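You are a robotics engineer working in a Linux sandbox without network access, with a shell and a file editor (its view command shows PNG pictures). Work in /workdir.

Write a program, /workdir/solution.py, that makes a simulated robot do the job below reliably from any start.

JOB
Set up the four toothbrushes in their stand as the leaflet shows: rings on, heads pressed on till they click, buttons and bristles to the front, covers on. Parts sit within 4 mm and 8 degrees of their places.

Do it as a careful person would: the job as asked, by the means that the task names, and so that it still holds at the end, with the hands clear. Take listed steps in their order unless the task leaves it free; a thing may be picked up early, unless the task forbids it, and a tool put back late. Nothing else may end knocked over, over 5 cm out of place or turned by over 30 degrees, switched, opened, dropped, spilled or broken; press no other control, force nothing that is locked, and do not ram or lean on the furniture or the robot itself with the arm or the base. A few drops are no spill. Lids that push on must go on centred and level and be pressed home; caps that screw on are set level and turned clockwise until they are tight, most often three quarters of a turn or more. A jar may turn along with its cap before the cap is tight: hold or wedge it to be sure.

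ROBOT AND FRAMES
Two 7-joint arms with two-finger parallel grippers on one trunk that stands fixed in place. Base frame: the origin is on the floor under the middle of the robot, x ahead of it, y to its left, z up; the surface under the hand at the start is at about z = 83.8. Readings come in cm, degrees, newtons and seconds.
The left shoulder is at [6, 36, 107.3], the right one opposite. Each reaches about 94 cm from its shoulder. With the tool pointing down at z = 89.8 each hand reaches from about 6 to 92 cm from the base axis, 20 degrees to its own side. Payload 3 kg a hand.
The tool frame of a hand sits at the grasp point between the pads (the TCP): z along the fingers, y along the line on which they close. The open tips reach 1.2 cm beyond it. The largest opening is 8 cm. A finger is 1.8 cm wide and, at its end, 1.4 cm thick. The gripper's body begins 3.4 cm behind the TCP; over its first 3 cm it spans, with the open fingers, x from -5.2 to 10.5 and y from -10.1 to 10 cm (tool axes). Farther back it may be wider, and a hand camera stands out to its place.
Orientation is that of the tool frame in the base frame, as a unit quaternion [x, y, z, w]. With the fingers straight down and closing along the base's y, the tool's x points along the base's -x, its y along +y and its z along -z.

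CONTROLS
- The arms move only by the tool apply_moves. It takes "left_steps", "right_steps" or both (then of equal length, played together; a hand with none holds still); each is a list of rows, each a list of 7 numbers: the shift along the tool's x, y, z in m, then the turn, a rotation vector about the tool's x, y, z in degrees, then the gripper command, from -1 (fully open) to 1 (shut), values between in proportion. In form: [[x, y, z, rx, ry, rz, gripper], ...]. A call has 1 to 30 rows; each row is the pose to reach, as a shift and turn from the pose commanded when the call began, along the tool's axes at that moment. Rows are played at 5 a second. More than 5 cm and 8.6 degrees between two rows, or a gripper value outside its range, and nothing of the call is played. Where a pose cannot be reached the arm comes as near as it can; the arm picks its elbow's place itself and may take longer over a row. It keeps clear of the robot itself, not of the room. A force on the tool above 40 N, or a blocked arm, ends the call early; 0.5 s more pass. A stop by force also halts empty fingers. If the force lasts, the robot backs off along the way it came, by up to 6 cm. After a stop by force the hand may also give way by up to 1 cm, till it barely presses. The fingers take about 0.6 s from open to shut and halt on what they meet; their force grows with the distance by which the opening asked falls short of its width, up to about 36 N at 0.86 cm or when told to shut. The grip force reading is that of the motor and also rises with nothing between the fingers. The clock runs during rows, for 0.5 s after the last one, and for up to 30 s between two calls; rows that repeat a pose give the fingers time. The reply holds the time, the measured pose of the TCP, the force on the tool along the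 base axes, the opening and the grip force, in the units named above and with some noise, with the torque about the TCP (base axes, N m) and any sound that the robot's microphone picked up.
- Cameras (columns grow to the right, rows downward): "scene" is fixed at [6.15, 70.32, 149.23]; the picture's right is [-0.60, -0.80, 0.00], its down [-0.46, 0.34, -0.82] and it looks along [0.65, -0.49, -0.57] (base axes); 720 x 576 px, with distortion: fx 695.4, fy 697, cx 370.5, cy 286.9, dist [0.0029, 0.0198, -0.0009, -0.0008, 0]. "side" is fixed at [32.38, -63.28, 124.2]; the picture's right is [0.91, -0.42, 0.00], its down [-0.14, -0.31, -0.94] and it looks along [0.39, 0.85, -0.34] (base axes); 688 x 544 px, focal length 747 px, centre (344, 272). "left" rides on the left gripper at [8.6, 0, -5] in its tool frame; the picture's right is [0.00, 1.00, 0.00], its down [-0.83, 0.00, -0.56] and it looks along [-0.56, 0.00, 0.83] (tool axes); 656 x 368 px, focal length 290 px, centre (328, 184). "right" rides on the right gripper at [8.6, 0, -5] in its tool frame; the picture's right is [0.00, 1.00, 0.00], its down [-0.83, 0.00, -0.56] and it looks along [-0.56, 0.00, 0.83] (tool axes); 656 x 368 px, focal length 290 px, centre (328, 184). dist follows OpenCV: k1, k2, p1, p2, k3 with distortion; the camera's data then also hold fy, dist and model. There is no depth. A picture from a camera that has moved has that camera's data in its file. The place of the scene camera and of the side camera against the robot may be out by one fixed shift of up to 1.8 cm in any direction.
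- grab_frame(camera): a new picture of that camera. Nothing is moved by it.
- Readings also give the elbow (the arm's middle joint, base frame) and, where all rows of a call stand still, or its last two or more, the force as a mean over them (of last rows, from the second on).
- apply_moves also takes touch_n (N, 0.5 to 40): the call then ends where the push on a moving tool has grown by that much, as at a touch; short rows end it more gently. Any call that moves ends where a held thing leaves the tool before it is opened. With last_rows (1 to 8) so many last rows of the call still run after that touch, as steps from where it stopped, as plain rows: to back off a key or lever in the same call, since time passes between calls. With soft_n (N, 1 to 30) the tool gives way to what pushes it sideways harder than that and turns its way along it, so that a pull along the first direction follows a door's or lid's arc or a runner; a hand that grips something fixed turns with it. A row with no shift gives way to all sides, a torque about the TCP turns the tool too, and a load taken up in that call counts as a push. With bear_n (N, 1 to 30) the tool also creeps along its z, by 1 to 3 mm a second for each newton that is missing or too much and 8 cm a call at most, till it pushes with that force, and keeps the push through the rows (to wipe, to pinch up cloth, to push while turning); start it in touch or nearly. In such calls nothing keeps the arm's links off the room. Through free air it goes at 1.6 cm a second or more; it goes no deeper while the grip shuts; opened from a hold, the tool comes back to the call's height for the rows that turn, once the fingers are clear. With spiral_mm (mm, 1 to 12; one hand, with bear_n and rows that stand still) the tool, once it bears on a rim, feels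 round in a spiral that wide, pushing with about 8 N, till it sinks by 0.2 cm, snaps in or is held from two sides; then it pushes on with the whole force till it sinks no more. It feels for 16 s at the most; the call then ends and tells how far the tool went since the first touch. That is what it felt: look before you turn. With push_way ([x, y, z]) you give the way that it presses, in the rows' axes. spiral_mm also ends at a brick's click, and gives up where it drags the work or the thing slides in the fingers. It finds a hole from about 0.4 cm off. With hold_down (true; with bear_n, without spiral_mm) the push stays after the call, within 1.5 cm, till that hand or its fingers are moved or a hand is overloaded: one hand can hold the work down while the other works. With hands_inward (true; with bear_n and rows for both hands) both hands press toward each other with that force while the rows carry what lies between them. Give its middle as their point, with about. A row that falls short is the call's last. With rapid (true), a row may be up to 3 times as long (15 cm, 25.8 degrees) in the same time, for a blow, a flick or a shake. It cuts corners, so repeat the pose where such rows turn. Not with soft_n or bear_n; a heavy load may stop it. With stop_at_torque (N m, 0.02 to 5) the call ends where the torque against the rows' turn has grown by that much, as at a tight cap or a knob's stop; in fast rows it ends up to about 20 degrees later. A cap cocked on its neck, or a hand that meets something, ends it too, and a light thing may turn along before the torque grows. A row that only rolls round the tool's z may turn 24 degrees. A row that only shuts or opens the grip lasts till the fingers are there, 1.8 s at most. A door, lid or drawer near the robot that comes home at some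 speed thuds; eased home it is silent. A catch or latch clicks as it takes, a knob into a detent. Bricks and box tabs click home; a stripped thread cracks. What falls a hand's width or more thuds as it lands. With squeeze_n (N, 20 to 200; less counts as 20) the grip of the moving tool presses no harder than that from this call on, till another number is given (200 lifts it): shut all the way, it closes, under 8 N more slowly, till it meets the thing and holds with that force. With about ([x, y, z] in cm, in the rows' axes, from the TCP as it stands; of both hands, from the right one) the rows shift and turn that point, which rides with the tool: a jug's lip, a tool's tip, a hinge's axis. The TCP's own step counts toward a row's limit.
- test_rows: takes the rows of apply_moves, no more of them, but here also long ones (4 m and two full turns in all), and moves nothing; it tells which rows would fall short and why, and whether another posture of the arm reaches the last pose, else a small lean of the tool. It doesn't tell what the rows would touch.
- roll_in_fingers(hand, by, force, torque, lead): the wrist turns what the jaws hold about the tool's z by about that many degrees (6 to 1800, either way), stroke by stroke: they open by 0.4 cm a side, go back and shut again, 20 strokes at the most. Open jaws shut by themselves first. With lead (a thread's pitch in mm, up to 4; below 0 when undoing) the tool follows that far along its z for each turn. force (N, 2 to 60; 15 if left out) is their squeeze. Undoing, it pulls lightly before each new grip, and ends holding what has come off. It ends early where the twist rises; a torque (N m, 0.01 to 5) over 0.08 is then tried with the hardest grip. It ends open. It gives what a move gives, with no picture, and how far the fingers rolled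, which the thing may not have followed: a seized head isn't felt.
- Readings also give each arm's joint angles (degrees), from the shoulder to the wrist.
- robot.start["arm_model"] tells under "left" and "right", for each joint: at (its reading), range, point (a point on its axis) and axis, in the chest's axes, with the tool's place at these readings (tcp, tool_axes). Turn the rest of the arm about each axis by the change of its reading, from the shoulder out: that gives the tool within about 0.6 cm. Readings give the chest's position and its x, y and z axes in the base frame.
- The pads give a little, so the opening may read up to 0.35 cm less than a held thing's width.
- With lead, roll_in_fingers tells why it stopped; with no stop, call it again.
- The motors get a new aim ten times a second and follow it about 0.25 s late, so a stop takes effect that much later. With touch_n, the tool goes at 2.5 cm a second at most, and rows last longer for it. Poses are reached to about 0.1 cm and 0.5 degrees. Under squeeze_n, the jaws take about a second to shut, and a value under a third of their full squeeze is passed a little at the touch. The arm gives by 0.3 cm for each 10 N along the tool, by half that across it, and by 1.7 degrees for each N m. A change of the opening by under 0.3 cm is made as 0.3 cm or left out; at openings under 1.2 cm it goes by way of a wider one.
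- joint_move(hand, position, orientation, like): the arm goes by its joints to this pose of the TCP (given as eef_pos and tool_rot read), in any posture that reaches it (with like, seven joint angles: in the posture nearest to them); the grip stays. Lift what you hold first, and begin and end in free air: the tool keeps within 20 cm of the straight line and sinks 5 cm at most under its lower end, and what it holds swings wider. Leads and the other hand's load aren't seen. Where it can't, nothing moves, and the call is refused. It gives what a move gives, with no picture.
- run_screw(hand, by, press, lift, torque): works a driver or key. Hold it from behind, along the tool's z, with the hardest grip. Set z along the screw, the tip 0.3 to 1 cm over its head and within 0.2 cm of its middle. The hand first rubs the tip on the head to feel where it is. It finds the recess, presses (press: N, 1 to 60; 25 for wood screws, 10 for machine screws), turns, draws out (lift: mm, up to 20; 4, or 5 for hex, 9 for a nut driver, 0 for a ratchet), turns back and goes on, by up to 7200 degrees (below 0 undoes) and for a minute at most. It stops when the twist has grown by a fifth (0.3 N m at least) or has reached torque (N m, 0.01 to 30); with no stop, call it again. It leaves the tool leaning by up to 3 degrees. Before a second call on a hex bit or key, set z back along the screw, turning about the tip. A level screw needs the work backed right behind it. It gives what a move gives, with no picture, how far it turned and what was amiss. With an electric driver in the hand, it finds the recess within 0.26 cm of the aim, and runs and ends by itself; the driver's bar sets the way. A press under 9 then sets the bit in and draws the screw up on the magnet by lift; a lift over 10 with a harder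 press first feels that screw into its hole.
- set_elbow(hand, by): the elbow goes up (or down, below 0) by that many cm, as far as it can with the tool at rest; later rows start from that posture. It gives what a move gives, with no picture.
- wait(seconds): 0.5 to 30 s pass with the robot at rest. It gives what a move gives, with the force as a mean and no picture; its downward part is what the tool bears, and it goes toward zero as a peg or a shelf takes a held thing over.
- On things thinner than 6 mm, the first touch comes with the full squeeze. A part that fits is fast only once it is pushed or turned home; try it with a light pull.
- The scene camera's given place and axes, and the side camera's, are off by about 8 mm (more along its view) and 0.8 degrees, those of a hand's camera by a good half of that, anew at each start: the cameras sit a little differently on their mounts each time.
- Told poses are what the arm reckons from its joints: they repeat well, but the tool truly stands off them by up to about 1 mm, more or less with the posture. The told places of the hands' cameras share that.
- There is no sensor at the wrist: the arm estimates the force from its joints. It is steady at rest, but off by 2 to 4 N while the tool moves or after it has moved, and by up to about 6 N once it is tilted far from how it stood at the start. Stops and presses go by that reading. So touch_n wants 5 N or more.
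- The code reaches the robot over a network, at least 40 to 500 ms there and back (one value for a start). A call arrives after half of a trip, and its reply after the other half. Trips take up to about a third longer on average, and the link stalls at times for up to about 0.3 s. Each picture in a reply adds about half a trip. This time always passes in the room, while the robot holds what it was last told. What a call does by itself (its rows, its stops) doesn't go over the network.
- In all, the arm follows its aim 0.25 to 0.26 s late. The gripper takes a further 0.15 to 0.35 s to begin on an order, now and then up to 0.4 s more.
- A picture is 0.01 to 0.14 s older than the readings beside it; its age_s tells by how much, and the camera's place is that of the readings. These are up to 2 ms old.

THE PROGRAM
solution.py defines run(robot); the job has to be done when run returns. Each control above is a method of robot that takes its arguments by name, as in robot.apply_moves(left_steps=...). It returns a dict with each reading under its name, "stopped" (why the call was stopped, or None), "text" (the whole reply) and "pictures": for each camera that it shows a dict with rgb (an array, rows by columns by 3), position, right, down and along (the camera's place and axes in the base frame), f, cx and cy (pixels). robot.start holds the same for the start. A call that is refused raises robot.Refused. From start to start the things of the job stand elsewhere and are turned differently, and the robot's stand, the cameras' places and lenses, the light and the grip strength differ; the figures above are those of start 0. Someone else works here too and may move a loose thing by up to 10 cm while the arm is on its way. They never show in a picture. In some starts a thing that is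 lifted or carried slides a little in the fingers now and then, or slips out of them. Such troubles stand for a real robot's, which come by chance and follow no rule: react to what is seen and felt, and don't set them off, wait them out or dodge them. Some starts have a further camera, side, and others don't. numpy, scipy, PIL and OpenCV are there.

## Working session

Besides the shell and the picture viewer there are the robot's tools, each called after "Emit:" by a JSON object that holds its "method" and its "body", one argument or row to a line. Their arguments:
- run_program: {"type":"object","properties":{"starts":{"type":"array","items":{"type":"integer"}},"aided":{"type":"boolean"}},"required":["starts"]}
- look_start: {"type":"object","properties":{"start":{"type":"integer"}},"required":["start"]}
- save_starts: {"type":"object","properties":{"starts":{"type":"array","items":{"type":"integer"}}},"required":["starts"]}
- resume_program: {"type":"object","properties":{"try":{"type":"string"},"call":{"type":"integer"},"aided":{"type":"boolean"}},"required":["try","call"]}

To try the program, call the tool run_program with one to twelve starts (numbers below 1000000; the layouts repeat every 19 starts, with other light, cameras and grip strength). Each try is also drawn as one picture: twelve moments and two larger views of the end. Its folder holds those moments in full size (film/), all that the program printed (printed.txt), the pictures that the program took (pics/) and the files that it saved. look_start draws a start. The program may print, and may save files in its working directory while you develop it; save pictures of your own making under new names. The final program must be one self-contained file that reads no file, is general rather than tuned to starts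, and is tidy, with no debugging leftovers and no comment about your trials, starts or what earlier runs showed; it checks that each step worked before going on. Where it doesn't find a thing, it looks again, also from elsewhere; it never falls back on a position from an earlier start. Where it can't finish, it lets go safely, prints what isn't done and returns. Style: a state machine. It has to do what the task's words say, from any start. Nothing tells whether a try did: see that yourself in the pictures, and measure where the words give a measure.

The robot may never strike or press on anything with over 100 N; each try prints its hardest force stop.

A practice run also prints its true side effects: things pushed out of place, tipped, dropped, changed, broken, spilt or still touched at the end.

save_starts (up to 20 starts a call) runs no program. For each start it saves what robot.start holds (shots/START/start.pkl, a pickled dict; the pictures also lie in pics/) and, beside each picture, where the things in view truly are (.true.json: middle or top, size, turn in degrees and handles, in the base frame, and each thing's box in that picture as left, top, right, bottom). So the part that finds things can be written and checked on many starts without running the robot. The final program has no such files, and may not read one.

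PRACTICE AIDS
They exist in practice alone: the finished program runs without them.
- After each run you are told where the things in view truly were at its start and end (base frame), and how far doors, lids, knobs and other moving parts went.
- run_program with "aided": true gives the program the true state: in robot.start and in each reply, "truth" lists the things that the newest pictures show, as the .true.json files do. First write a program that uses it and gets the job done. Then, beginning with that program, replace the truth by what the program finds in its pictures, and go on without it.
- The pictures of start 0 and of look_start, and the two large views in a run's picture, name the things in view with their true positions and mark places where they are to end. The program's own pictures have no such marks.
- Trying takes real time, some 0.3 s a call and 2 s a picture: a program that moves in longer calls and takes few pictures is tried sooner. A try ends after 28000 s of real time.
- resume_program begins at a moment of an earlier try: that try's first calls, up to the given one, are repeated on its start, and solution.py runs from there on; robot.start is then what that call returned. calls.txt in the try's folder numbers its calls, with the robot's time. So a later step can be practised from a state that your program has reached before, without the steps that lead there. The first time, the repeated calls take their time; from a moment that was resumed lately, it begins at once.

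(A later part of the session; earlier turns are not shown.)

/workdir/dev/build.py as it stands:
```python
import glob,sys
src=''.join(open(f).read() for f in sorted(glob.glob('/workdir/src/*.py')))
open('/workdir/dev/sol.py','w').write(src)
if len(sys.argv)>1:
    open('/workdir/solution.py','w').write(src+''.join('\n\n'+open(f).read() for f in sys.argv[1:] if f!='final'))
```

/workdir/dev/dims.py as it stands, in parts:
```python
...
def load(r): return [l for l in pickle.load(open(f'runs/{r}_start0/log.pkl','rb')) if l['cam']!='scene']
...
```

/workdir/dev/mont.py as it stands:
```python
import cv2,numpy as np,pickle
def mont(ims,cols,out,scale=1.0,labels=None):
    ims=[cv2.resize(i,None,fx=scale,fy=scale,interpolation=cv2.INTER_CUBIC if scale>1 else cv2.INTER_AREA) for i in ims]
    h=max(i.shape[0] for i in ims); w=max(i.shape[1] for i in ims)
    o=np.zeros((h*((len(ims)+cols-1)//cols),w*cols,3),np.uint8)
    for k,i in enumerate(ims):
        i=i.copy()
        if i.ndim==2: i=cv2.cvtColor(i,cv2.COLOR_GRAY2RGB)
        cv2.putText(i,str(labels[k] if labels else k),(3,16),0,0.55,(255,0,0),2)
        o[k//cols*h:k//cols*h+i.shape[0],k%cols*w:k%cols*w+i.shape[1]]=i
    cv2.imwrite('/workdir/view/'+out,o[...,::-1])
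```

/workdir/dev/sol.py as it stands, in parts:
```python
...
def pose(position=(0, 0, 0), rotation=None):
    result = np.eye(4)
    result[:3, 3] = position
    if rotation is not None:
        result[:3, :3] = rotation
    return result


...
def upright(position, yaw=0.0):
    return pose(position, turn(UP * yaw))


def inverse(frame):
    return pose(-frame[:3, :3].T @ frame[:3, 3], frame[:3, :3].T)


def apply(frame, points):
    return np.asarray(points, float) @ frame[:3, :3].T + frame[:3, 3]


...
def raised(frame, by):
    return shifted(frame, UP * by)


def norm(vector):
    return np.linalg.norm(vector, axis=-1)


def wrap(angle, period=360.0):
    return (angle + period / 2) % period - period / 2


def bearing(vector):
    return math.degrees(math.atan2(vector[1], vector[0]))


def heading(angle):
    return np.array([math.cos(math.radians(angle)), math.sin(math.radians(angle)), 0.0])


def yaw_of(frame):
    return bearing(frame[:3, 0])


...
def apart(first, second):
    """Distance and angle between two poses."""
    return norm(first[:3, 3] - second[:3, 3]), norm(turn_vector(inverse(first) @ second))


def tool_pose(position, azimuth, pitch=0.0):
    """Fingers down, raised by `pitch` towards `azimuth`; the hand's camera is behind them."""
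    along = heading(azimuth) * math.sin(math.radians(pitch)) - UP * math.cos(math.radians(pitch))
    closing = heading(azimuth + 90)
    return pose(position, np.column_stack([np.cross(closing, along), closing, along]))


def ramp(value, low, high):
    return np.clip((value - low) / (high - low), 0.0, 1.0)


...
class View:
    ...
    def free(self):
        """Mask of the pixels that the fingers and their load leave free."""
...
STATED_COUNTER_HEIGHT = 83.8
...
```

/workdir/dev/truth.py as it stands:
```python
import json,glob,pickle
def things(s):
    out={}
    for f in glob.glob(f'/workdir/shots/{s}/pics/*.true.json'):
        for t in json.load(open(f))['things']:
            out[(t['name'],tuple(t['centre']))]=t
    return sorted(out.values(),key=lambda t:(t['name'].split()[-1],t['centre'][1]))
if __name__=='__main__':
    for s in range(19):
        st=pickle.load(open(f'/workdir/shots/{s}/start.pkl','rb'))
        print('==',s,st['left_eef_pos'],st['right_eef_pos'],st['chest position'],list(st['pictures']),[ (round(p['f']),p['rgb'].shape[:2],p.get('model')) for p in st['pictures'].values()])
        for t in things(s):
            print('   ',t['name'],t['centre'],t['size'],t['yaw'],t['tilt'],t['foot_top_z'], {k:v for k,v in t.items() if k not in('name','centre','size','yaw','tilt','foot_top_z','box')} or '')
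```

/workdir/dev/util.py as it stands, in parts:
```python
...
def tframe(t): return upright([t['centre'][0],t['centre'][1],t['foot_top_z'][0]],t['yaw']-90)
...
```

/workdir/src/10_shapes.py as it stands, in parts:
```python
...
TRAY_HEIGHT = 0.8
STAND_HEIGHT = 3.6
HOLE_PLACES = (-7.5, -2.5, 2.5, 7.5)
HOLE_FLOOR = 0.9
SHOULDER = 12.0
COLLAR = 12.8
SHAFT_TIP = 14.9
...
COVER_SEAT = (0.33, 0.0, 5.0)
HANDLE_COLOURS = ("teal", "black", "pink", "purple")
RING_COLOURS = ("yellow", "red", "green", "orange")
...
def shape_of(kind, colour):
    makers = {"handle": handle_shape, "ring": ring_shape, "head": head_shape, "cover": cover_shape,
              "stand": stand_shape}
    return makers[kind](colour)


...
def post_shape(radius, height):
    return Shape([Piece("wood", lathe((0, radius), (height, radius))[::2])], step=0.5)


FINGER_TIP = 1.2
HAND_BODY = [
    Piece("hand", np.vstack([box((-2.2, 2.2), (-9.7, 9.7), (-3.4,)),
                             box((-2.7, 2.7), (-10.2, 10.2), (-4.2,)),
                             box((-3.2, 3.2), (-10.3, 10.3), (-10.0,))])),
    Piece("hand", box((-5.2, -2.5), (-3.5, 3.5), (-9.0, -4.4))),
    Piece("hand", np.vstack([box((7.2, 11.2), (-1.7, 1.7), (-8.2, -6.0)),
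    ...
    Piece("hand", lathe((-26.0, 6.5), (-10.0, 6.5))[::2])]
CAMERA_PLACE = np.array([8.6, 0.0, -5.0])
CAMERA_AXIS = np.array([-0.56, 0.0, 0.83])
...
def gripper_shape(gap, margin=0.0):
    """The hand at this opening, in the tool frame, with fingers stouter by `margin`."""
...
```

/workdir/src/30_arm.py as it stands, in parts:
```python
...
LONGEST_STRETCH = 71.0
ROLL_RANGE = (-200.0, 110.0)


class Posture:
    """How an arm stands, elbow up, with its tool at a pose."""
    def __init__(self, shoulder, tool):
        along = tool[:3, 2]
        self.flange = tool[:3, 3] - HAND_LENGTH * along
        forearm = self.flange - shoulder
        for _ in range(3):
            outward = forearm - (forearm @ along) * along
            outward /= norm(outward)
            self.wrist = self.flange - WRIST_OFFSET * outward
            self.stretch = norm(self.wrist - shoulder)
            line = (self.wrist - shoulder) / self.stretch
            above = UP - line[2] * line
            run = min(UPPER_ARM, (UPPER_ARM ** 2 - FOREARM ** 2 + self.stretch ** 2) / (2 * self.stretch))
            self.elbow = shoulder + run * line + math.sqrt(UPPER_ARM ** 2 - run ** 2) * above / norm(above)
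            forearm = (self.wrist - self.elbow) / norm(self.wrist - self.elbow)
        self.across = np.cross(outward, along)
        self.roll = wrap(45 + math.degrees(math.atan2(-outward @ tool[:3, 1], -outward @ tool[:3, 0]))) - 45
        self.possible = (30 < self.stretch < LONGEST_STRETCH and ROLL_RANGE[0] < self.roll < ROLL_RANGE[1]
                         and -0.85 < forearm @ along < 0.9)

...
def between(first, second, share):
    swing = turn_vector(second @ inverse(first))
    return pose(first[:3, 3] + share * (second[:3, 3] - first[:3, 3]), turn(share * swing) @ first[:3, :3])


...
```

```bash
cd /workdir && python3 - <<'E'
import pickle
s=pickle.load(open('shots/0/start.pkl','rb'))
print([k for k in s])
for side in ('left','right'):
    m=s['arm_model'][side]
    print(side, m if not isinstance(m,dict) else {k:(v if k!='joints' else None) for k,v in m.items()})
    js=m['joints'] if isinstance(m,dict) and 'joints' in m else None
    if js:
        for j in js: print(j)
E
cat dev/truth.txt | head -60
```

```text
['stopped', 'text', 'time', 'left_eef_pos', 'left_tool_rot', 'left_ft_force', 'left_moment', 'left_finger_gap', 'left_finger_force', 'left_joint angles', 'left_elbow', 'right_eef_pos', 'right_tool_rot', 'right_ft_force', 'right_moment', 'right_finger_gap', 'right_finger_force', 'right_joint angles', 'right_elbow', 'chest position', 'chest axes', 'pictures', 'arm_model']
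left {'at': [10.19, 3.77, 4.58, 100.25, -0.32, 75.99, 14.85], 'range': [[-164.0, 164.0], [-99.0, 99.0], [-164.0, 164.0], [6.0, 174.0], [-164.0, 164.0], [-33.0, 179.0], [-209.0, 119.0]], 'point': [[6.0, 36.0, 0.0], [6.0, 36.0, 0.0], [8.04, 35.63, 31.53], [16.0, 33.53, 30.99], [53.96, 23.53, 29.7], [53.96, 23.53, 29.7], [62.47, 21.27, 19.0]], 'axis': [[0.0, 0.0, -1.0], [0.1768, 0.9842, 0.0], [-0.0646, 0.0116, -0.9978], [0.2548, 0.967, -0.0053], [-0.9379, 0.2484, 0.242], [0.2561, 0.9667, 0.0001], [-0.0001, -0.0001, 1.0]], 'slides': [False, False, False, False, False, False, False], 'tcp': [62.47, 21.27, 9.0], 'tool_axes': [[-1.0, -0.0003, -0.0001], [-0.0003, 1.0, 0.0001], [0.0001, 0.0001, -1.0]]}
right {'at': [6.15, -5.54, 5.45, 110.4, 0.54, 75.12, 11.44], 'range': [[-164.0, 164.0], [-99.0, 99.0], [-164.0, 164.0], [6.0, 174.0], [-164.0, 164.0], [-33.0, 179.0], [-209.0, 119.0]], 'point': [[6.0, -36.0, 0.0], [6.0, -36.0, 0.0], [2.96, -36.33, 31.45], [11.01, -34.67, 32.25], [49.44, -26.82, 30.35], [49.44, -26.82, 30.35], [58.07, -25.07, 19.65]], 'axis': [[0.0, 0.0, 1.0], [-0.1071, 0.9943, 0.0], [-0.0961, -0.0103, 0.9953], [-0.2006, 0.9796, -0.0092], [0.9473, 0.1916, -0.2569], [-0.1983, 0.9802, 0.0], [-0.0001, -0.0001, -1.0]], 'slides': [False, False, False, False, False, False, False], 'tcp': [58.07, -25.07, 9.65], 'tool_axes': [[-1.0, 0.0, 0.0001], [0.0, 1.0, -0.0001], [-0.0001, -0.0001, -1.0]]}
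== 0 [62.46, 21.26, 116.3] [58.06, -25.08, 116.97] [-0.0, -0.0, 107.3] ['scene', 'right', 'left', 'side'] [(695, (576, 720), 'radial'), (290, (368, 656), None), (290, (368, 656), None), (747, (544, 688), None)]
    blue brush cover [66.1, -18.5, 85.8] [2.3, 2.3, 2.5] -91.0 0 [84.6, 87.1] 
    blue brush cover [65.0, -13.8, 85.8] [2.3, 2.3, 2.5] 74.0 0 [84.6, 87.1] 
    blue brush cover [66.2, -5.3, 85.8] [2.3, 2.3, 2.5] -91.0 0 [84.6, 87.1] 
    blue brush cover [66.3, 1.3, 85.8] [2.3, 2.3, 2.5] -91.0 0 [84.6, 87.1] 
    pink toothbrush handle [74.5, 39.8, 92.0] [2.7, 2.7, 14.9] -89.0 0 [84.6, 99.5] 
    teal toothbrush handle [74.4, 46.4, 92.0] [2.7, 2.7, 14.9] -89.0 0 [84.6, 99.5] 
    purple toothbrush handle [74.2, 53.0, 92.0] [2.7, 2.7, 14.9] -89.0 0 [84.6, 99.5] 
    black toothbrush handle [74.1, 59.6, 92.0] [2.7, 2.7, 14.9] -89.0 0 [84.6, 99.5] 
    white brush head [75.1, -12.0, 88.2] [1.8, 1.9, 7.2] -121.0 0 [84.6, 91.8] 
    white brush head [75.2, -5.5, 88.2] [1.8, 1.9, 7.2] -51.0 0 [84.6, 91.8] 
    white brush head [75.2, 1.2, 88.2] [1.8, 1.9, 7.2] -91.0 0 [84.6, 91.8] 
    red marker ring [65.5, 39.6, 85.0] [2.5, 2.5, 0.8] -89.0 0 [84.6, 85.4] 
    orange marker ring [65.4, 46.2, 85.0] [2.5, 2.5, 0.8] -89.0 0 [84.6, 85.4] 
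    yellow marker ring [65.3, 52.8, 85.0] [2.5, 2.5, 0.8] -89.0 0 [84.6, 85.4] 
    green marker ring [65.1, 59.4, 85.0] [2.5, 2.5, 0.8] -89.0 0 [84.6, 85.4] 
    toothbrush stand [68.2, 21.4, 85.6] [20.8, 7.0, 3.6] -124.0 0 [83.8, 87.4] 
== 1 [41.58, 58.24, 110.66] [50.0, -38.3, 113.35] [0.0, -0.01, 107.31] ['scene', 'right', 'left', 'side'] [(717, (576, 720), 'radial'), (290, (368, 656), None), (290, (368, 656), None), (618, (544, 688), None)]
    blue brush cover [69.0, -31.1, 85.8] [2.3, 2.3, 2.5] -93.0 0 [84.6, 87.1] 
    blue brush cover [67.4, -26.0, 85.8] [2.3, 2.3, 2.5] -56.0 0 [84.6, 87.1] 
    blue brush cover [67.6, -18.7, 85.8] [2.3, 2.3, 2.5] -159.0 0 [84.6, 87.1] 
    blue brush cover [69.9, -11.3, 85.8] [2.3, 2.3, 2.5] -93.0 0 [84.6, 87.1] 
    pink toothbrush handle [78.9, 24.5, 92.0] [2.7, 2.7, 14.9] -85.0 0 [84.6, 99.5] 
    teal toothbrush handle [78.3, 31.1, 92.0] [2.7, 2.7, 14.9] -85.0 0 [84.6, 99.5] 
    purple toothbrush handle [77.8, 37.7, 92.0] [2.7, 2.7, 14.9] -85.0 0 [84.6, 99.5] 
    black toothbrush handle [77.2, 44.3, 92.0] [2.7, 2.7, 14.9] -85.0 0 [84.6, 99.5] 
    white brush head [78.2, -24.9, 88.2] [1.8, 1.9, 7.2] -123.0 0 [84.6, 91.8] 
    white brush head [78.5, -18.4, 88.2] [1.8, 1.9, 7.2] -53.0 0 [84.6, 91.8] 
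    white brush head [78.8, -11.7, 88.2] [1.8, 1.9, 7.2] -93.0 0 [84.6, 91.8] 
    red marker ring [70.0, 23.7, 85.0] [2.5, 2.5, 0.8] -85.0 0 [84.6, 85.4] 
    orange marker ring [69.4, 30.3, 85.0] [2.5, 2.5, 0.8] -85.0 0 [84.6, 85.4] 
    yellow marker ring [68.8, 36.9, 85.0] [2.5, 2.5, 0.8] -85.0 0 [84.6, 85.4] 
    green marker ring [68.2, 43.5, 85.0] [2.5, 2.5, 0.8] -85.0 0 [84.6, 85.4] 
    toothbrush stand [78.5, 7.2, 85.6] [20.8, 7.0, 3.6] -78.0 0 [83.8, 87.4] 
== 2 [61.3, 23.01, 113.4] [48.72, -27.25, 115.45] [0.01, 0.0, 107.31] ['scene', 'right', 'left', 'side'] [(722, (576, 720), 'radial'), (290, (368, 656), None), (290, (368, 656), None), (681, (544, 688), None)]
    blue brush cover [71.7, -21.9, 85.8] [2.3, 2.3, 2.5] -93.0 0 [84.6, 87.1] 
    blue brush cover [72.0, -15.3, 85.8] [2.3, 2.3, 2.5] -93.0 0 [84.6, 87.1] 
    blue brush cover [72.4, -8.7, 85.8] [2.3, 2.3, 2.5] -93.0 0 [84.6, 87.1] 
    blue brush cover [72.7, -2.1, 85.8] [2.3, 2.3, 2.5] -93.0 0 [84.6, 87.1] 
    pink toothbrush handle [85.3, 34.3, 92.0] [2.7, 2.7, 14.9] -90.0 0 [84.6, 99.5] 
    teal toothbrush handle [85.4, 40.9, 92.0] [2.7, 2.7, 14.9] -90.0 0 [84.6, 99.5] 
    purple toothbrush handle [85.4, 47.5, 92.0] [2.7, 2.7, 14.9] -90.0 0 [84.6, 99.5] 
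    black toothbrush handle [85.4, 54.1, 92.0] [2.7, 2.7, 14.9] -90.0 0 [84.6, 99.5] 
    white brush head [81.0, -15.7, 88.2] [1.8, 1.9, 7.2] -123.0 0 [84.6, 91.8] 
    white brush head [81.3, -9.2, 88.2] [1.8, 1.9, 7.2] -53.0 0 [84.6, 91.8] 
    white brush head [81.6, -2.6, 88.2] [1.8, 1.9, 7.2] -93.0 0 [84.6, 91.8] 
    red marker ring [74.8, 33.0, 85.0] [2.5, 2.5, 0.8] -53.0 0 [84.6, 85.4] 
    orange marker ring [76.4, 41.0, 85.0] [2.5, 2.5, 0.8] -90.0 0 [84.6, 85.4] 
    yellow marker ring [76.4, 47.6, 85.0] [2.5, 2.5, 0.8] -90.0 0 [84.6, 85.4] 
    green marker ring [76.4, 54.2, 85.0] [2.5, 2.5, 0.8] -90.0 0 [84.6, 85.4] 
    toothbrush stand [81.7, 15.9, 85.6] [20.8, 7.0, 3.6] -80.0 0 [83.8, 87.4] 
== 3 [64.57, 15.58, 116.58] [50.36, -36.51, 119.47] [-0.01, -0.0, 107.3] ['scene', 'right', 'left', 'side'] [(727, (576, 720), 'radial'), (290, (368, 656), None), (290, (368, 656), None), (747, (544, 688), None)]
    blue brush cover [61.9, -26.8, 85.8] [2.3, 2.3, 2.5] -92.0 0 [84.6, 87.1] 
    blue brush cover [64.5, -20.8, 85.8] [2.3, 2.3, 2.5] -96.0 0 [84.6, 87.1] 
    blue brush cover [65.2, -14.2, 85.8] [2.3, 2.3, 2.5] -96.0 0 [84.6, 87.1] 
    blue brush cover [66.0, -7.7, 85.8] [2.3, 2.3, 2.5] -96.0 0 [84.6, 87.1] 
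    pink toothbrush handle [71.2, 31.6, 92.0] [2.7, 2.7, 14.9] -97.0 0 [84.6, 99.5] 
    teal toothbrush handle [72.0, 38.1, 92.0] [2.7, 2.7, 14.9] -97.0 0 [84.6, 99.5] 
    purple toothbrush handle [72.8, 44.7, 92.0] [2.7, 2.7, 14.9] -97.0 0 [84.6, 99.5] 
    black toothbrush handle [73.6, 51.2, 92.0] [2.7, 2.7, 14.9] -97.0 0 [84.6, 99.5] 
```

View /workdir/start0/pics/000_scene.png

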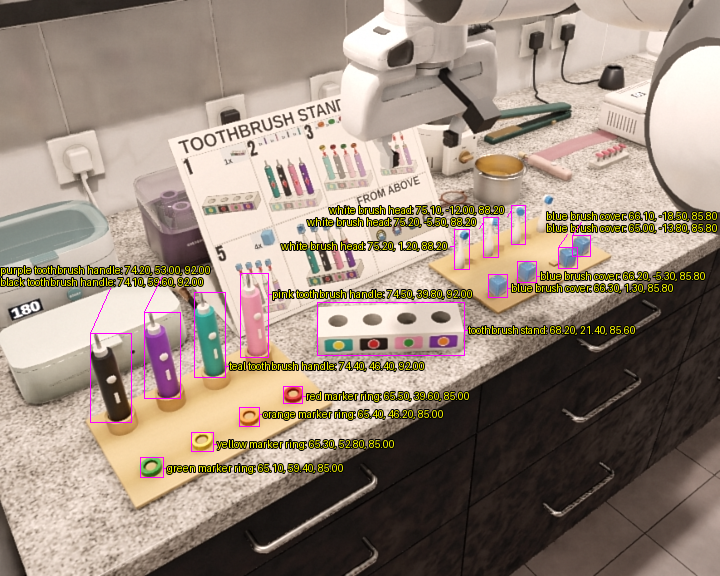

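```bash
cd /workdir && python3 - <<'E'
import re
p='src/30_arm.py'; s=open(p).read()
s=s.replace('''        self.roll = wrap(45 + math.degrees(math.atan2(-outward @ tool[:3, 1], -outward @ tool[:3, 0]))) - 45
''','''        roll = np.sign(shoulder[1]) * math.degrees(math.atan2(-outward @ tool[:3, 1], -outward @ tool[:3, 0]))
        self.roll = wrap(roll - MIDDLE_ROLL) + MIDDLE_ROLL
''').replace('''ROLL_RANGE = (-200.0, 110.0)
''','''MIDDLE_ROLL, ROLL_PLAY = -45.0, 152.0
''').replace("ROLL_RANGE[0] < self.roll < ROLL_RANGE[1]","abs(self.roll - MIDDLE_ROLL) < ROLL_PLAY")
open(p,'w').write(s)
E
cat > src/40_room.py <<'E'


# --------------------------------------------------------------------------- the room

KINDS = ("handle", "ring", "head", "cover")
SLOTS = range(len(HOLE_PLACES))
ROW_DISTANCE = 9.0
# kind in a tray's back row: radius and height of what it stands on, and of the peg in front of it
POSTS = {"handle": ((1.8, 2.0), (0.75, 1.2)), "head": ((0.25, 2.2), (0.95, 2.0))}


class Thing:
    """The stand or a part. `slot` is the number of the hole at which a part has been fitted."""

    def __init__(self, kind, colour, frame, slot=None):
        self.kind = kind
        self.colour = colour
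        self.shape = shape_of(kind, colour)
        self.frame = frame
        self.slot = slot

    def __str__(self):
        return f"{self.colour} {self.kind}" if self.kind in ("handle", "ring") else self.kind

    @property
    def body(self):
        return self.shape, self.frame

    @property
    def place(self):
        return apply(self.frame, self.shape.core)


class Room:
    """What is known of the counter and the things on it. A part in a hand isn't among `parts`."""

    def __init__(self):
        self.counter = STATED_COUNTER_HEIGHT
        self.bare_counter = np.zeros((0, 3))
        self.backdrop = None
        self.stand = None
        self.parts = []
        self.posts = []
        self.colours = {"handle": HANDLE_COLOURS, "ring": RING_COLOURS,
                        "head": ("bristle",) * 4, "cover": ("blue",) * 4}

    def things(self):
        return [self.stand, *self.parts] if self.stand else list(self.parts)

    def bodies(self, *without):
        return [thing.body for thing in self.things() if thing not in without]

    def neighbours(self, thing):
        """The bodies that may hide a part of a thing."""
        return [other.body for other in self.things()
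                if other is not thing and norm((other.place - thing.place)[:2]) < 16]

    def fitted(self, kind, slot):
        return next((part for part in self.parts if part.kind == kind and part.slot == slot), None)

    def loose(self, kind):
        return [part for part in self.parts if part.kind == kind and part.slot is None]

    def base(self, kind, slot):
        """The thing on which a part sits when it is fitted."""
        return self.stand if kind == "handle" else self.fitted("head" if kind == "cover" else "handle", slot)

    def seat(self, kind, slot):
        base = self.base(kind, slot).frame
        if kind == "handle":
            return base @ pose((0, HOLE_PLACES[slot], HOLE_FLOOR))
        if kind == "ring":
            return base @ pose((0, 0, SHOULDER))
        if kind == "head":
            return base @ upright((0, 0, COLLAR), wrap(yaw_of(self.stand.frame) - yaw_of(base)) / 2)
        return base @ pose(COVER_SEAT)

    def open_steps(self):
        """(kind, slot) of all that is still to be fitted, in the leaflet's order."""
        return [(kind, slot) for kind in KINDS for slot in SLOTS if not self.fitted(kind, slot)]

    def move_thing(self, thing, frame):
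        """Gives a thing a new pose, and takes along what is fitted to it."""
        change = frame @ inverse(thing.frame)
        thing.frame = frame
        for part in self.parts:
            if part.slot is not None and self.base(part.kind, part.slot) is thing:
                self.move_thing(part, change @ part.frame)

    def note_posts(self):
        """The trays' sockets and pegs hardly show; they lie in rows with the parts."""
        for kind, (under, ahead) in POSTS.items():
            feet = [part.frame[:3, 3] for part in self.loose(kind) if part.frame[2, 3] > self.counter + 0.4]
            if len(feet) >= 3:
                row = np.median([bearing(b - a) % 180 for a, b in itertools.combinations(feet, 2)])
                self.posts = [post for post in self.posts if post[0] not in (post_shape(*under), post_shape(*ahead))]
                self.posts += [(post_shape(*under), pose(foot)) for foot in feet]
                self.posts += [(post_shape(*ahead), pose(foot + ROW_DISTANCE * heading(row + 90))) for foot in feet]


class Obstacles:
    """All that a hand has to keep clear of, less the things `without` and the posts under them."""

    def __init__(self, room, *without):
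        self.room = room
        posts = [(shape, frame) for shape, frame in room.posts
                 if all(norm((frame - thing.frame)[:3, 3]) > 0.8 for thing in without)]
        clouds = [apply(frame, shape.cloud) for shape, frame in room.bodies(*without) + posts]
        self.points = np.vstack(clouds + [np.zeros((0, 3))])
        self.top = self.points[:, 2].max(initial=room.counter)

    def from_walls(self, points):
        """Least distance of the points from the leaflet and what stands beside and behind it."""
        if self.room.backdrop is None:
            return np.inf
        normal, offset = self.room.backdrop
        behind = points @ [normal[0], normal[1], 0] + normal[2] * (self.room.counter + 6) + offset
        low = points[:, 2] < self.room.counter + 12
        return min((points @ normal + offset).min(), behind[low].min(initial=np.inf))

    def from_hand(self, tool, gap):
        """Least distance from the hand; the fingers, which may come down to the floor, aside."""
        hand = gripper_shape(round(gap, 1))
        near = self.points[norm(self.points - apply(tool, (0, 0, -5))) < 15]
        body = apply(tool, HAND_CORNERS)
        return min(hand.distance(apply(inverse(tool), near)), self.from_walls(apply(tool, hand.corners)) - 1,
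                   body[:, 2].min() - self.room.counter - TRAY_HEIGHT - 0.5)

    def from_load(self, shape, frame):
        near = self.points[norm(self.points - apply(frame, shape.middle)) < 10]
        corners = apply(frame, shape.corners)
        return min(shape.distance(apply(inverse(frame), near)), self.from_walls(corners),
                   corners[:, 2].min() - self.room.counter - TRAY_HEIGHT)

    def from_arm(self, arm, tool):
        """Least distance from an arm and its load with the tool at a pose; below 0 if out of reach."""
        posture = Posture(arm.shoulder, tool)
        if not posture.possible:
            return -1.0
        least = min(self.from_hand(tool, arm.gap), posture.distance(self.points[::12]),
                    tool[2, 3] - FINGER_TIP - self.room.counter - TRAY_HEIGHT)
        return min(least, self.from_load(arm.load.shape, tool @ arm.in_hand)) if arm.load else least


def find_route(room, arm, goal, lowest):
    """Poses by which a hand gets to `goal`, crossing at a height of `lowest` or more; None if it can't."""
    obstacles, start = Obstacles(room), arm.tool
    ends = [(end[:3, 3], 0.7 * min(1.0, obstacles.from_arm(arm, end)) - 0.1) for end in (start, goal)]

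    def passable(first, second):
        distance, angle = apart(first, second)
        for share in np.random.default_rng(0).permutation(np.linspace(0, 1, int(distance / 1.2 + angle / 6) + 2)):
            tool = between(first, second, share)
            needed = min(1.3, *(slack + 0.2 * norm(tool[:3, 3] - end) for end, slack in ends))
            if obstacles.from_arm(arm, tool) < needed:
                return False
        return True

    def via(end, height, back):
        return pose([end[0, 3] - back, end[1, 3], height], end[:3, :3])

    if apart(start, goal)[0] < 3 and passable(start, goal):
        return [goal]
    backs = (0, 4.5, -4.5, 9, 14)
    ways = itertools.product((0, 2, 5, 9, 13, 17), backs, backs, (False, True))
    for rise, back_first, back_last, unwind in sorted(ways, key=lambda way: way[0] + 0.4 * norm(way[1:3]) + 8 * way[3]):
        height = max(start[2, 3], goal[2, 3], lowest) + rise
        path = [via(start, height, back_first), via(goal, height, back_last), goal]
        if unwind:
            middle = (path[0][:3, 3] + path[1][:3, 3]) / 2
            path.insert(1, tool_pose(middle, bearing(middle - arm.shoulder) - arm.sign * MIDDLE_ROLL))
        if all(passable(first, second) for first, second in zip([start, *path], path)):
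            return path
    return None


# --------------------------------------------------------------------------- choosing a grasp

class Grip:
    """How a kind of part is held and fitted.

    `sides` are the bearings of the hand in the part's frame (180 has the camera before its front),
    `spins` the turns that leave the part the same, `entry` how far above its seat it comes free.
    """

    def __init__(self, height, width, opening, release, sides, spins, entry, hover):
        self.height = height
        self.width = width
        self.opening = opening
        self.release = release
        self.sides = sides
        self.spins = spins
        self.entry = entry
        self.hover = hover

    def grasp(self, side, pitch):
        """The tool's pose in the part's frame."""
        tilt = math.radians(abs(pitch))
        lowest_corner = FINGER_TIP * math.cos(tilt) + 0.9 * math.sin(tilt)
        return tool_pose((0, 0, self.height + lowest_corner), side, pitch)


GRIPS = {
    "handle": Grip(height=10.55, width=2.45, opening=4.4, release=3.4, sides=range(0, 360, 15), spins=(0,),
                   entry=STAND_HEIGHT - HOLE_FLOOR, hover=6.0),
    "ring": Grip(height=0.1, width=2.43, opening=3.8, release=3.4, sides=(180,), spins=range(0, 360, 15),
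                 entry=SHAFT_TIP - SHOULDER, hover=4.5),
    "head": Grip(height=3.25, width=0.7, opening=3.4, release=3.0, spins=(0,),
                 sides=(180, 170, 190, 158, 202, 145, 215, 0, 15, -15, 32, -32), entry=SHAFT_TIP - COLLAR, hover=5.8),
    "cover": Grip(height=1.0, width=2.23, opening=3.8, release=3.1, sides=(180,), spins=(0, 90, 180, 270),
                  entry=2.25, hover=4.5),
}
PITCHES = (0, 10, 20, 30, -10, -20)
RELAY_COST = 8.0


class Move:
    """Taking a part with one arm and putting it at a slot of the stand, or down at `spot`."""

    def __init__(self, arm, part, grasp, spin, cost, slot=None, spot=None):
        self.arm = arm
        self.part = part
        self.grip = GRIPS[part.kind]
        self.grasp = grasp
        self.spin = spin
        self.cost = cost
        self.slot = slot
        self.spot = spot

    def destination(self, room):
        frame = self.spot if self.slot is None else room.seat(self.part.kind, self.slot)
        return frame @ upright((0, 0, 0), self.spin)


def strain(arm, tool, hover):
    """What it costs an arm to have its tool at a pose and above it; infinite if it can't."""
    low, high = Posture(arm.shoulder, tool), Posture(arm.shoulder, raised(tool, hover))
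    if not (low.possible and high.possible) or max(low.stretch, high.stretch) > LONGEST_STRETCH - 0.6:
        return np.inf
    return 2 * ramp(high.stretch, 65, LONGEST_STRETCH) + abs(low.roll) / 200 + 2 * ramp(
        abs(low.roll - MIDDLE_ROLL), ROLL_PLAY - 20, ROLL_PLAY)


class Planner:
    """Finds the easiest way to get a part from one pose to another."""

    def __init__(self, room, arms):
        self.room = room
        self.arms = arms
        self.stations = {}

    def options(self, part, frame, arm, side, pitch):
        """(cost, spin) of the ways in which an arm reaches a part at this pose with this grasp."""
        key = (frame.tobytes(), arm.side, side, pitch)
        if key not in self.stations:
            grip = GRIPS[part.kind]
            costs = [strain(arm, frame @ grip.grasp(side + spin, pitch), grip.hover) for spin in grip.spins]
            self.stations[key] = sorted(option for option in zip(costs, grip.spins) if option[0] < np.inf)
        return self.stations[key]

    def first_clear(self, options, obstacles, part, frame, side, pitch, gap):
        """The cheapest of the options with room for the hand, with the cost of little room added."""
        grip, best = GRIPS[part.kind], (np.inf, None)
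        for cost, spin in options:
            if cost < best[0]:
                tool = frame @ grip.grasp(side + spin, pitch)
                room = min(obstacles.from_hand(raised(tool, rise), gap) for rise in (0, 1.2, 2.5, grip.hover))
                if room > 0.12:
                    best = min(best, (cost + 1.5 * ramp(room, 0.8, 0.0), spin))
        return best

    def direct(self, part, start, end, arms=None):
        """The easiest move from the pose `start` to the pose `end` with one grasp, or None."""
        grip, obstacles, ways = GRIPS[part.kind], Obstacles(self.room, part), []
        for arm, side, pitch in itertools.product(arms or self.arms, grip.sides, PITCHES):
            taking = self.options(part, start, arm, side, pitch)
            putting = self.options(part, end, arm, side, pitch) if taking else []
            if putting:
                cost = abs(pitch) / 20 + (pitch < 0) / 2 + ramp(abs(wrap(side - 180)), 0, 90)
                if part.kind == "head":
                    cost += abs(wrap(side, 180)) / 30
                ways.append((cost + taking[0][0] + putting[0][0], cost, arm, side, pitch, taking, putting))
        best = None
        for least, cost, arm, side, pitch, taking, putting in sorted(ways, key=lambda way: way[0]):
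            if best and least >= best.cost:
                break
            take_cost, take_spin = self.first_clear(taking, obstacles, part, start, side, pitch, grip.opening)
            put_cost, put_spin = self.first_clear(putting, obstacles, part, end, side, pitch, grip.release)
            cost += take_cost + put_cost
            if cost < (best.cost if best else np.inf):
                best = Move(arm, part, grip.grasp(side + take_spin, pitch), put_spin - take_spin, cost)
        return best

    def bare_spots(self, part, near):
        """Places on the counter with room round them, the nearest first."""
        bare, obstacles, spots = self.room.bare_counter, Obstacles(self.room, part), []
        for point in bare[np.argsort(norm(bare - near))]:
            around = [point + 2.2 * heading(angle) for angle in range(0, 360, 60)]
            if (all(norm(point - spot) > 4 for spot in spots)
                    and all(norm(bare - each).min() < 1.5 for each in around)
                    and norm((obstacles.points - point)[:, :2]).min(initial=np.inf) > 4
                    and obstacles.from_walls(point[None]) > 5):
                spots.append(point)
                yield point

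    def by_relay(self, part, seat):
        """A move that sets the part down where a second one can take it to its seat, or None."""
        best, yaws = None, range(90, 271, 30) if part.kind != "ring" else (0,)
        between_arms = (seat[:3, 3] + np.mean([arm.shoulder for arm in self.arms], axis=0) + [60, 0, 0]) / 2
        for point in itertools.islice(self.bare_spots(part, between_arms), 12):
            for yaw in yaws:
                spot = upright(point, yaw)
                first = self.direct(part, part.frame, spot)
                second = first and self.direct(part, spot, seat)
                if second and (best is None or first.cost + second.cost + RELAY_COST < best.cost):
                    best = first
                    best.cost, best.spot = first.cost + second.cost + RELAY_COST, spot
            if best and best.cost < RELAY_COST + 5:
                break
        return best

    def next_move(self, kind, slots):
        """Shares the loose parts out among the slots and gives the hardest of the moves, or None."""
        parts, moves = self.room.loose(kind), {}
        costs = np.full((len(parts), len(slots)), 1000.0)
        for (row, part), (column, slot) in itertools.product(enumerate(parts), enumerate(slots)):
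            if part.colour == self.room.colours[kind][slot]:
                move = self.direct(part, part.frame, self.room.seat(kind, slot))
                costs[row, column] = move.cost if move else 2 * RELAY_COST
                moves[row, column] = move
        pairs = [pair for pair in zip(*linear_sum_assignment(costs)) if pair in moves]
        for row, column in sorted(pairs, key=lambda pair: -costs[pair]):
            move = moves[row, column]
            if move:
                move.slot = slots[column]
            move = move or self.by_relay(parts[row], self.room.seat(kind, slots[column]))
            if move:
                return move
        return None
E
python3 - <<'E'
p='/workdir/src/10_shapes.py'; s=open(p).read()
s=s.replace('''CAMERA_PLACE = np''','''HAND_CORNERS = np.vstack([piece.points for piece in HAND_BODY])
CAMERA_PLACE = np''')
open(p,'w').write(s)
E
python3 dev/build.py
cat > dev/t5.py <<'E'
import sys; sys.path.insert(0,'/workdir/dev')
from util import *
from truth import things
class FA:
    def __init__(s,side):
        s.side=side; s.sign=1 if side=='left' else -1; s.shoulder=np.array([6,36*s.sign,107.3]); s.load=None; s.gap=8
        s.tool=tool_pose((48,48*s.sign,112),0)
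def mkroom(s):
    T=things(s); R=Room()
    for t in T:
        k=t['name'].split()[-1]; c={'head':'bristle','stand':'white'}.get(k,t['name'].split()[0])
        th=Thing(k,c,tframe(t))
        if k=='stand': R.stand=th
        else: R.parts.append(th)
    H=sorted(R.loose('head'),key=lambda p:p.frame[1,3])
    if len(H)==3:
        R.parts.append(Thing('head','bristle',upright(H[0].frame[:3,3]+(H[1].frame[:3,3]-H[2].frame[:3,3]),YAW4)))
    R.note_posts()
    xm=max(apply(t.frame,t.shape.corners)[:,0].max() for t in R.things())
    n=np.array([-.866,0,.5]); R.backdrop=(n,-n@[xm+4,0,83.8])
    x0=min(t.frame[0,3] for t in R.parts)
    g=np.array([[x,y,83.8] for x in np.arange(x0-2,xm,1.6) for y in np.arange(-20,60,1.6)])
    P=np.array([p.frame[:3,3] for p in R.parts])
    R.bare_counter=g[(norm(g[:,None]-P).min(1)>6)&np.array([R.stand.shape.distance(apply(inverse(R.stand.frame),p[None]+[0,0,1]))>1 for p in g])]
    return R
YAW4=240
if __name__=='__main__':
  for s in map(int,sys.argv[1:]):
    R=mkroom(s); A=[FA('left'),FA('right')]; out=[]; t0=time.time()
    while R.open_steps():
        kind=R.open_steps()[0][0]; m=Planner(R,A).next_move(kind,[sl for k,sl in R.open_steps() if k==kind])
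        if not m: out.append(kind+' NONE'); break
        a=m.arm; p=m.part; g=m.grip; a.gap=g.opening; fl=''
        hov=raised(p.frame@m.grasp,g.hover)
        r=find_route(R,a,hov,Obstacles(R).top+3)
        if not r: fl+='!go'
        R.parts.remove(p); a.load=p; a.in_hand=inverse(m.grasp); a.gap=g.width; a.tool=raised(p.frame@m.grasp,3.2)
        d=m.destination(R); goal=raised(d,(g.entry if m.slot is not None else 1.5)+.7)@m.grasp
        r=find_route(R,a,goal,0)
        if not r: fl+='!carry'
        else: fl+=f" ^{r[0][2,3]-max(goal[2,3],a.tool[2,3]):.0f}"
        a.load=None; a.tool=raised(d@m.grasp,g.hover); p.frame=d; p.slot=m.slot; R.parts.append(p)
        side=bearing(m.grasp[:3,1])-90; pit=math.degrees(math.asin(m.grasp[:3,2]@heading(side)))
        out.append(f"{kind[:2]}{'R' if m.slot is None else m.slot}{a.side[0]} {wrap(side-180):.0f}/{pit:.0f} c{m.cost:.0f}{fl}")
        if len(out)>26: break
    print(s,round(time.time()-t0),' | '.join(out))
E
export OMP_NUM_THREADS=1; (timeout 550 python3 dev/t5.py 0 1 2 3 4 5 6 7 8 9 > /tmp/a.txt 2>&1 &  timeout 550 python3 dev/t5.py 10 11 12 13 14 15 16 17 18 > /tmp/b.txt 2>&1; wait); cat /tmp/a.txt /tmp/b.txt
```

```text
0 23 ha2l 30/0 c1 ^2 | ha1l 45/0 c1 ^2 | ha3l 45/0 c1 ^2 | ha0l 45/0 c1 ^2 | ri1l 0/0 c1 ^2 | ri2l 15/0 c1 ^0 | ri3l 15/0 c1 ^0 | ri0l 15/0 c1 ^0 | heRr -22/10 c12 ^2 | he2l 0/20 c4 ^0 | he1l 0/30 c3 ^2 | he0l -10/10 c3 ^0 | he3l 0/0 c2 ^0 | co2l 90/10 c2 ^2 | co3r 90/20 c2 ^2 | co1l 0/0 c0 ^2 | co0l 0/0 c0 ^2
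1 11 ha3l 0/30 c2 ^2 | ha2l -45/20 c2 ^2 | ha1l -45/10 c2 ^2 | ha0l -45/10 c1 ^2 | ri3l 15/20 c3 ^0 | ri2l 30/20 c2 ^0 | ri1l -15/10 c2 ^0 | ri0l 0/10 c1 ^0 | he0l 0/30 c5 ^0 | he2r 22/20 c5 ^0 | he1r 0/30 c5 ^0 | he3r 22/30 c4 ^0 | co1l 90/30 c4 ^2 | co3r 0/20 c3 ^2 | co2r 90/30 c3 ^2 | co0l 0/20 c1 ^2
2 23 ha3l 0/30 c2 ^2 | ha2l 0/30 c3 ^2 | ha1l -15/30 c3 ^2 | ha0l -15/20 c2 ^2 | ri3l 0/20 c2 ^0 | ri1l -165/10 c2 ^2 | ri2l 15/20 c2 ^0 | ri0l 15/10 c1 ^0 | heRr 22/20 c13 ^0 | heRr 0/20 c12 ^2 | heRr 0/30 c14 ^5 | he2l 10/30 c4 ^0 | he3l 0/30 c4 ^0 | he1l 0/20 c3 ^0 | he0l -35/10 c3 ^0 | coRr 0/20 c12 ^2 | co3l 0/30 c3 ^2 | co2l 0/30 c2 ^2 | co0l 0/10 c1 ^2 | co1l 0/20 c1 ^2
3 13 ha3l -30/0 c1 ^2 | ha2l -45/0 c1 ^2 | ha1l 45/0 c1 ^2 | ha0l 45/0 c1 ^2 | ri3l -60/0 c1 ^0 | ri2l 30/0 c1 ^0 | ri1l 0/0 c1 ^0 | ri0l 15/0 c1 ^0 | he1r 10/30 c4 ^2 | he2r 35/20 c3 ^0 | he0l 0/30 c3 ^0 | he3r 10/20 c3 ^0 | co3r 0/10 c3 ^0 | co1l 0/20 c2 ^2 | co2l 0/10 c1 ^2 | co0l 0/0 c0 ^2
4 16 ha3l 0/20 c2 ^2 | ha2l -45/10 c1 ^2 | ha1l -15/10 c2 ^2 | ha0l -45/0 c1 ^2 | ri3l 0/10 c2 ^2 | ri2l 15/10 c1 ^0 | ri1l -15/0 c1 ^0 | ri0l 15/0 c1 ^0 | he0r 22/30 c4 ^0 | he1r 0/30 c4 ^0 | he3r 0/10 c3 ^0 | he2r 0/20 c3 ^0 | co0l 0/20 c3 ^2 | co2r 0/20 c3 ^2 | co1r 90/30 c2 ^2 | co3r -90/20 c1 ^2
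5 18 ha1l 0/20 c2 ^2 | ha3l -30/10 c2 ^2 | ha0l 45/0 c1 ^2 | ha2l -45/0 c1 ^2 | ri3l 30/10 c1 ^2 | ri1l 15/0 c1 ^0 | ri0l 30/0 c1 ^0 | ri2l 30/0 c1 ^0 | heRr 0/30 c11 ^2 | he0l -10/10 c3 ^0 | he2l -35/10 c3 ^0 | he3l 0/20 c4 ^0 | he1l 35/0 c3 ^0 | co3l 0/10 c1 ^2 | co2l 0/10 c1 ^2 | co0l 0/0 c0 ^2 | co1l 0/0 c0 ^2
6 19 ha0l 45/10 c2 ^2 | ha1l 45/10 c2 ^2 | ha2l 45/20 c2 ^2 | ha3l 0/10 c2 ^2 | ri0l 15/10 c2 ^0 | ri3l 0/10 c2 ^0 | ri2l -30/10 c2 ^0 | ri1l -15/10 c2 ^0 | heRr 0/20 c12 ^2 | he1r 22/30 c5 ^0 | he2r 22/30 c3 ^0 | he3r 0/30 c4 ^0 | he0l 0/20 c2 ^0 | coRr 90/20 c11 ^0 | co1l 0/30 c3 ^2 | co2r 0/20 c3 ^2 | co3r 0/20 c2 ^0 | co0l 90/20 c1 ^2
7 11 ha3l 0/20 c2 ^2 | ha2l -45/10 c2 ^2 | ha1l -45/10 c1 ^2 | ha0l -45/0 c1 ^2 | ri3l 30/20 c2 ^0 | ri2l 0/10 c1 ^0 | ri1l -15/10 c1 ^0 | ri0l 0/0 c1 ^0 | he1r 0/30 c3 ^0 | he0l 0/30 c4 ^0 | he2r 35/20 c3 ^0 | he3r 0/20 c3 ^0 | co1l -180/10 c3 ^2 | co2r 90/20 c2 ^2 | co3r 0/10 c2 ^2 | co0l 0/10 c1 ^2
8 19 ha3l -45/10 c1 ^2 | ha1l -15/10 c1 ^2 | ha0l -45/0 c1 ^2 | ha2l -45/0 c1 ^2 | ri3l 15/10 c1 ^0 | ri1l -15/0 c1 ^2 | ri2l 15/0 c1 ^0 | ri0l 15/0 c1 ^0 | he1r 22/30 c5 ^0 | heRr -22/20 c13 ^2 | he0l -35/10 c3 ^0 | he3r 0/30 c3 ^0 | he2l 0/20 c3 ^0 | co3r 90/30 c3 ^2 | co2l 0/20 c3 ^2 | co1l 0/10 c1 ^2 | co0l 0/0 c0 ^2
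9 68 ha3l -90/30 c3 ^2 | ha2l -75/20 c2 ^2 | ha1l -45/0 c1 ^2 | ha0l -45/0 c1 ^2 | ri3l 30/20 c3 ^2 | ri2l 0/10 c2 ^2 | ri1l -15/0 c1 ^2 | ri0l 0/0 c1 ^0 | he2r -35/30 c4 ^0 | he1r -35/20 c3 ^0 | he0r -35/10 c2 ^0 | head NONE
10 20 ha3l 0/20 c1 ^2 | ha2l -45/10 c2 ^2 | ha1l -15/10 c2 ^2 | ha0l -15/10 c1 ^2 | ri2l 150/10 c2 ^0 | ri3l 0/10 c2 ^0 | ri1l 60/10 c1 ^0 | ri0l 0/10 c1 ^0 | heRr 35/10 c12 ^0 | he1l -35/30 c6 ^0 | he2r 22/30 c4 ^0 | he3r 22/30 c3 ^0 | he0l 0/20 c2 ^0 | co3r 90/30 c3 ^2 | co1l 0/20 c2 ^2 | co2l 0/20 c1 ^2 | co0l 0/10 c1 ^2
11 14 ha1l 0/20 c2 ^2 | ha0l 60/10 c2 ^2 | ha2l 45/10 c1 ^2 | ha3l 15/10 c2 ^2 | ri1l 90/0 c2 ^0 | ri0l 15/0 c1 ^0 | ri3l 15/0 c1 ^0 | ri2l 30/0 c1 ^0 | he3r 35/30 c6 ^0 | he2l -22/20 c4 ^0 | he1l -22/30 c3 ^0 | he0l -10/10 c3 ^0 | co1l 0/20 c2 ^2 | co2l 0/20 c1 ^2 | co0l 0/0 c1 ^2 | co3l 0/0 c0 ^0
12 20 ha3l -45/10 c1 ^2 | ha1l -15/10 c1 ^2 | ha0l -45/0 c1 ^2 | ha2l -45/0 c1 ^2 | ri3l -45/10 c1 ^0 | ri2l -135/0 c1 ^0 | ri1l 0/0 c1 ^2 | ri0l 15/0 c1 ^0 | heRr 0/20 c11 ^2 | he2l 22/30 c5 ^0 | he1l -35/30 c4 ^0 | he3l 0/20 c4 ^0 | he0l -10/10 c3 ^0 | coRr -180/20 c11 ^2 | co3l 0/20 c2 ^2 | co2l 0/10 c1 ^2 | co0l -180/0 c0 ^2 | co1l 0/0 c0 ^2
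13 20 ha3l -30/0 c1 ^2 | ha2l -45/0 c1 ^2 | ha1l 45/0 c1 ^2 | ha0l 45/0 c1 ^2 | ri3l 0/0 c1 ^0 | ri0l 0/0 c1 ^0 | ri1l 0/0 c1 ^0 | ri2l 15/0 c1 ^0 | he1r 22/30 c5 ^0 | he2r 0/30 c6 ^2 | he0l -22/30 c3!carry | he3r 0/20 c3 ^0 | co2r 90/30 c4 ^2 | co1l 90/30 c3 ^2 | co3r 90/20 c2 ^2 | co0l 0/20 c1 ^2
14 23 ha3l 0/30 c2 ^2 | ha2l 0/30 c2 ^2 | ha1l -15/20 c2 ^2 | ha0l -15/10 c2 ^2 | ri3l -15/20 c2 ^0 | ri2l -120/20 c2 ^0 | ri1l 0/10 c2 ^0 | ri0l -45/10 c2 ^0 | heRr 35/30 c13 ^2 | heRr 0/30 c12 ^2 | heRr -35/30 c18 ^5 | he3l 22/30 c5 ^0 | he2l -35/20 c4 ^0 | he1l 0/20 c3 ^0 | he0l 0/20 c2 ^0 | coRr 0/10 c11 ^0 | co3l 0/30 c3 ^2 | co0l 0/20 c2 ^2 | co2l 0/20 c2 ^2 | co1l -90/20 c1 ^2
15 30 ha3l 0/30 c2 ^2 | ha2l 0/30 c3 ^2 | ha1l -15/20 c2 ^2 | ha0l -15/20 c2 ^2 | ri3l -15/20 c3 ^0 | ri2l 60/20 c3 ^0 | ri1l -15/20 c2 ^0 | ri0l -15/20 c2 ^0 | heRr 35/10 c13 ^0 | heRr -22/30 c13 ^5 | he2r 35/30 c4 ^0 | he3r 0/30 c4 ^0 | he1l 0/30 c3 ^0 | he0l -10/20 c3 ^0 | coRr 0/10 c11 ^2 | co2r -180/30 c3 ^2 | co1l 0/30 c3 ^2 | co3r 0/20 c3 ^2 | co0l 0/20 c1 ^2
16 25 ha0l 30/0 c1 ^2 | ha1l 45/10 c1 ^2 | ha2l -45/0 c1 ^2 | ha3l 45/0 c1 ^2 | ri0l 15/10 c1 ^0 | ri1l 0/10 c1 ^0 | ri3l 0/10 c1 ^0 | ri2l 15/0 c1 ^0 | he2r -22/30 c5 ^2 | heRr -10/10 c13 ^2 | he1l -22/30 c5!go!carry | he0l -10/10 c2 ^0 | he3r 35/10 c2 ^0 | co0l 0/20 c3 ^2 | co1r 0/20 c3 ^2 | co2r 0/20 c1 ^2 | co3r 90/10 c1 ^2
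17 21 ha3l 0/30 c2 ^2 | ha2l -45/20 c2 ^2 | ha1l -15/30 c3 ^2 | ha0l -15/10 c2 ^2 | ri3l 75/20 c2 ^0 | ri2l 15/20 c2 ^0 | ri1l -30/10 c1 ^0 | ri0l 15/0 c1 ^0 | heRr 0/20 c12 ^2 | heRr -22/20 c13 ^2 | he2r 22/30 c4 ^0 | he3r 22/30 c4 ^0 | he1l -35/20 c3 ^0 | he0l -35/10 c2 ^0 | co2r 90/30 c4 ^2 | co3r 90/30 c3 ^2 | co1l 0/30 c3 ^2 | co0l 0/20 c2 ^2
18 18 ha3l -60/30 c5 ^2 | ha2l 0/30 c4 ^2 | ha1l -15/30 c3 ^2 | ha0l -15/20 c2 ^2 | ri2l 15/20 c3 ^0 | ri1l 0/20 c3 ^0 | ri0l 0/20 c2 ^0 | ring NONE
```

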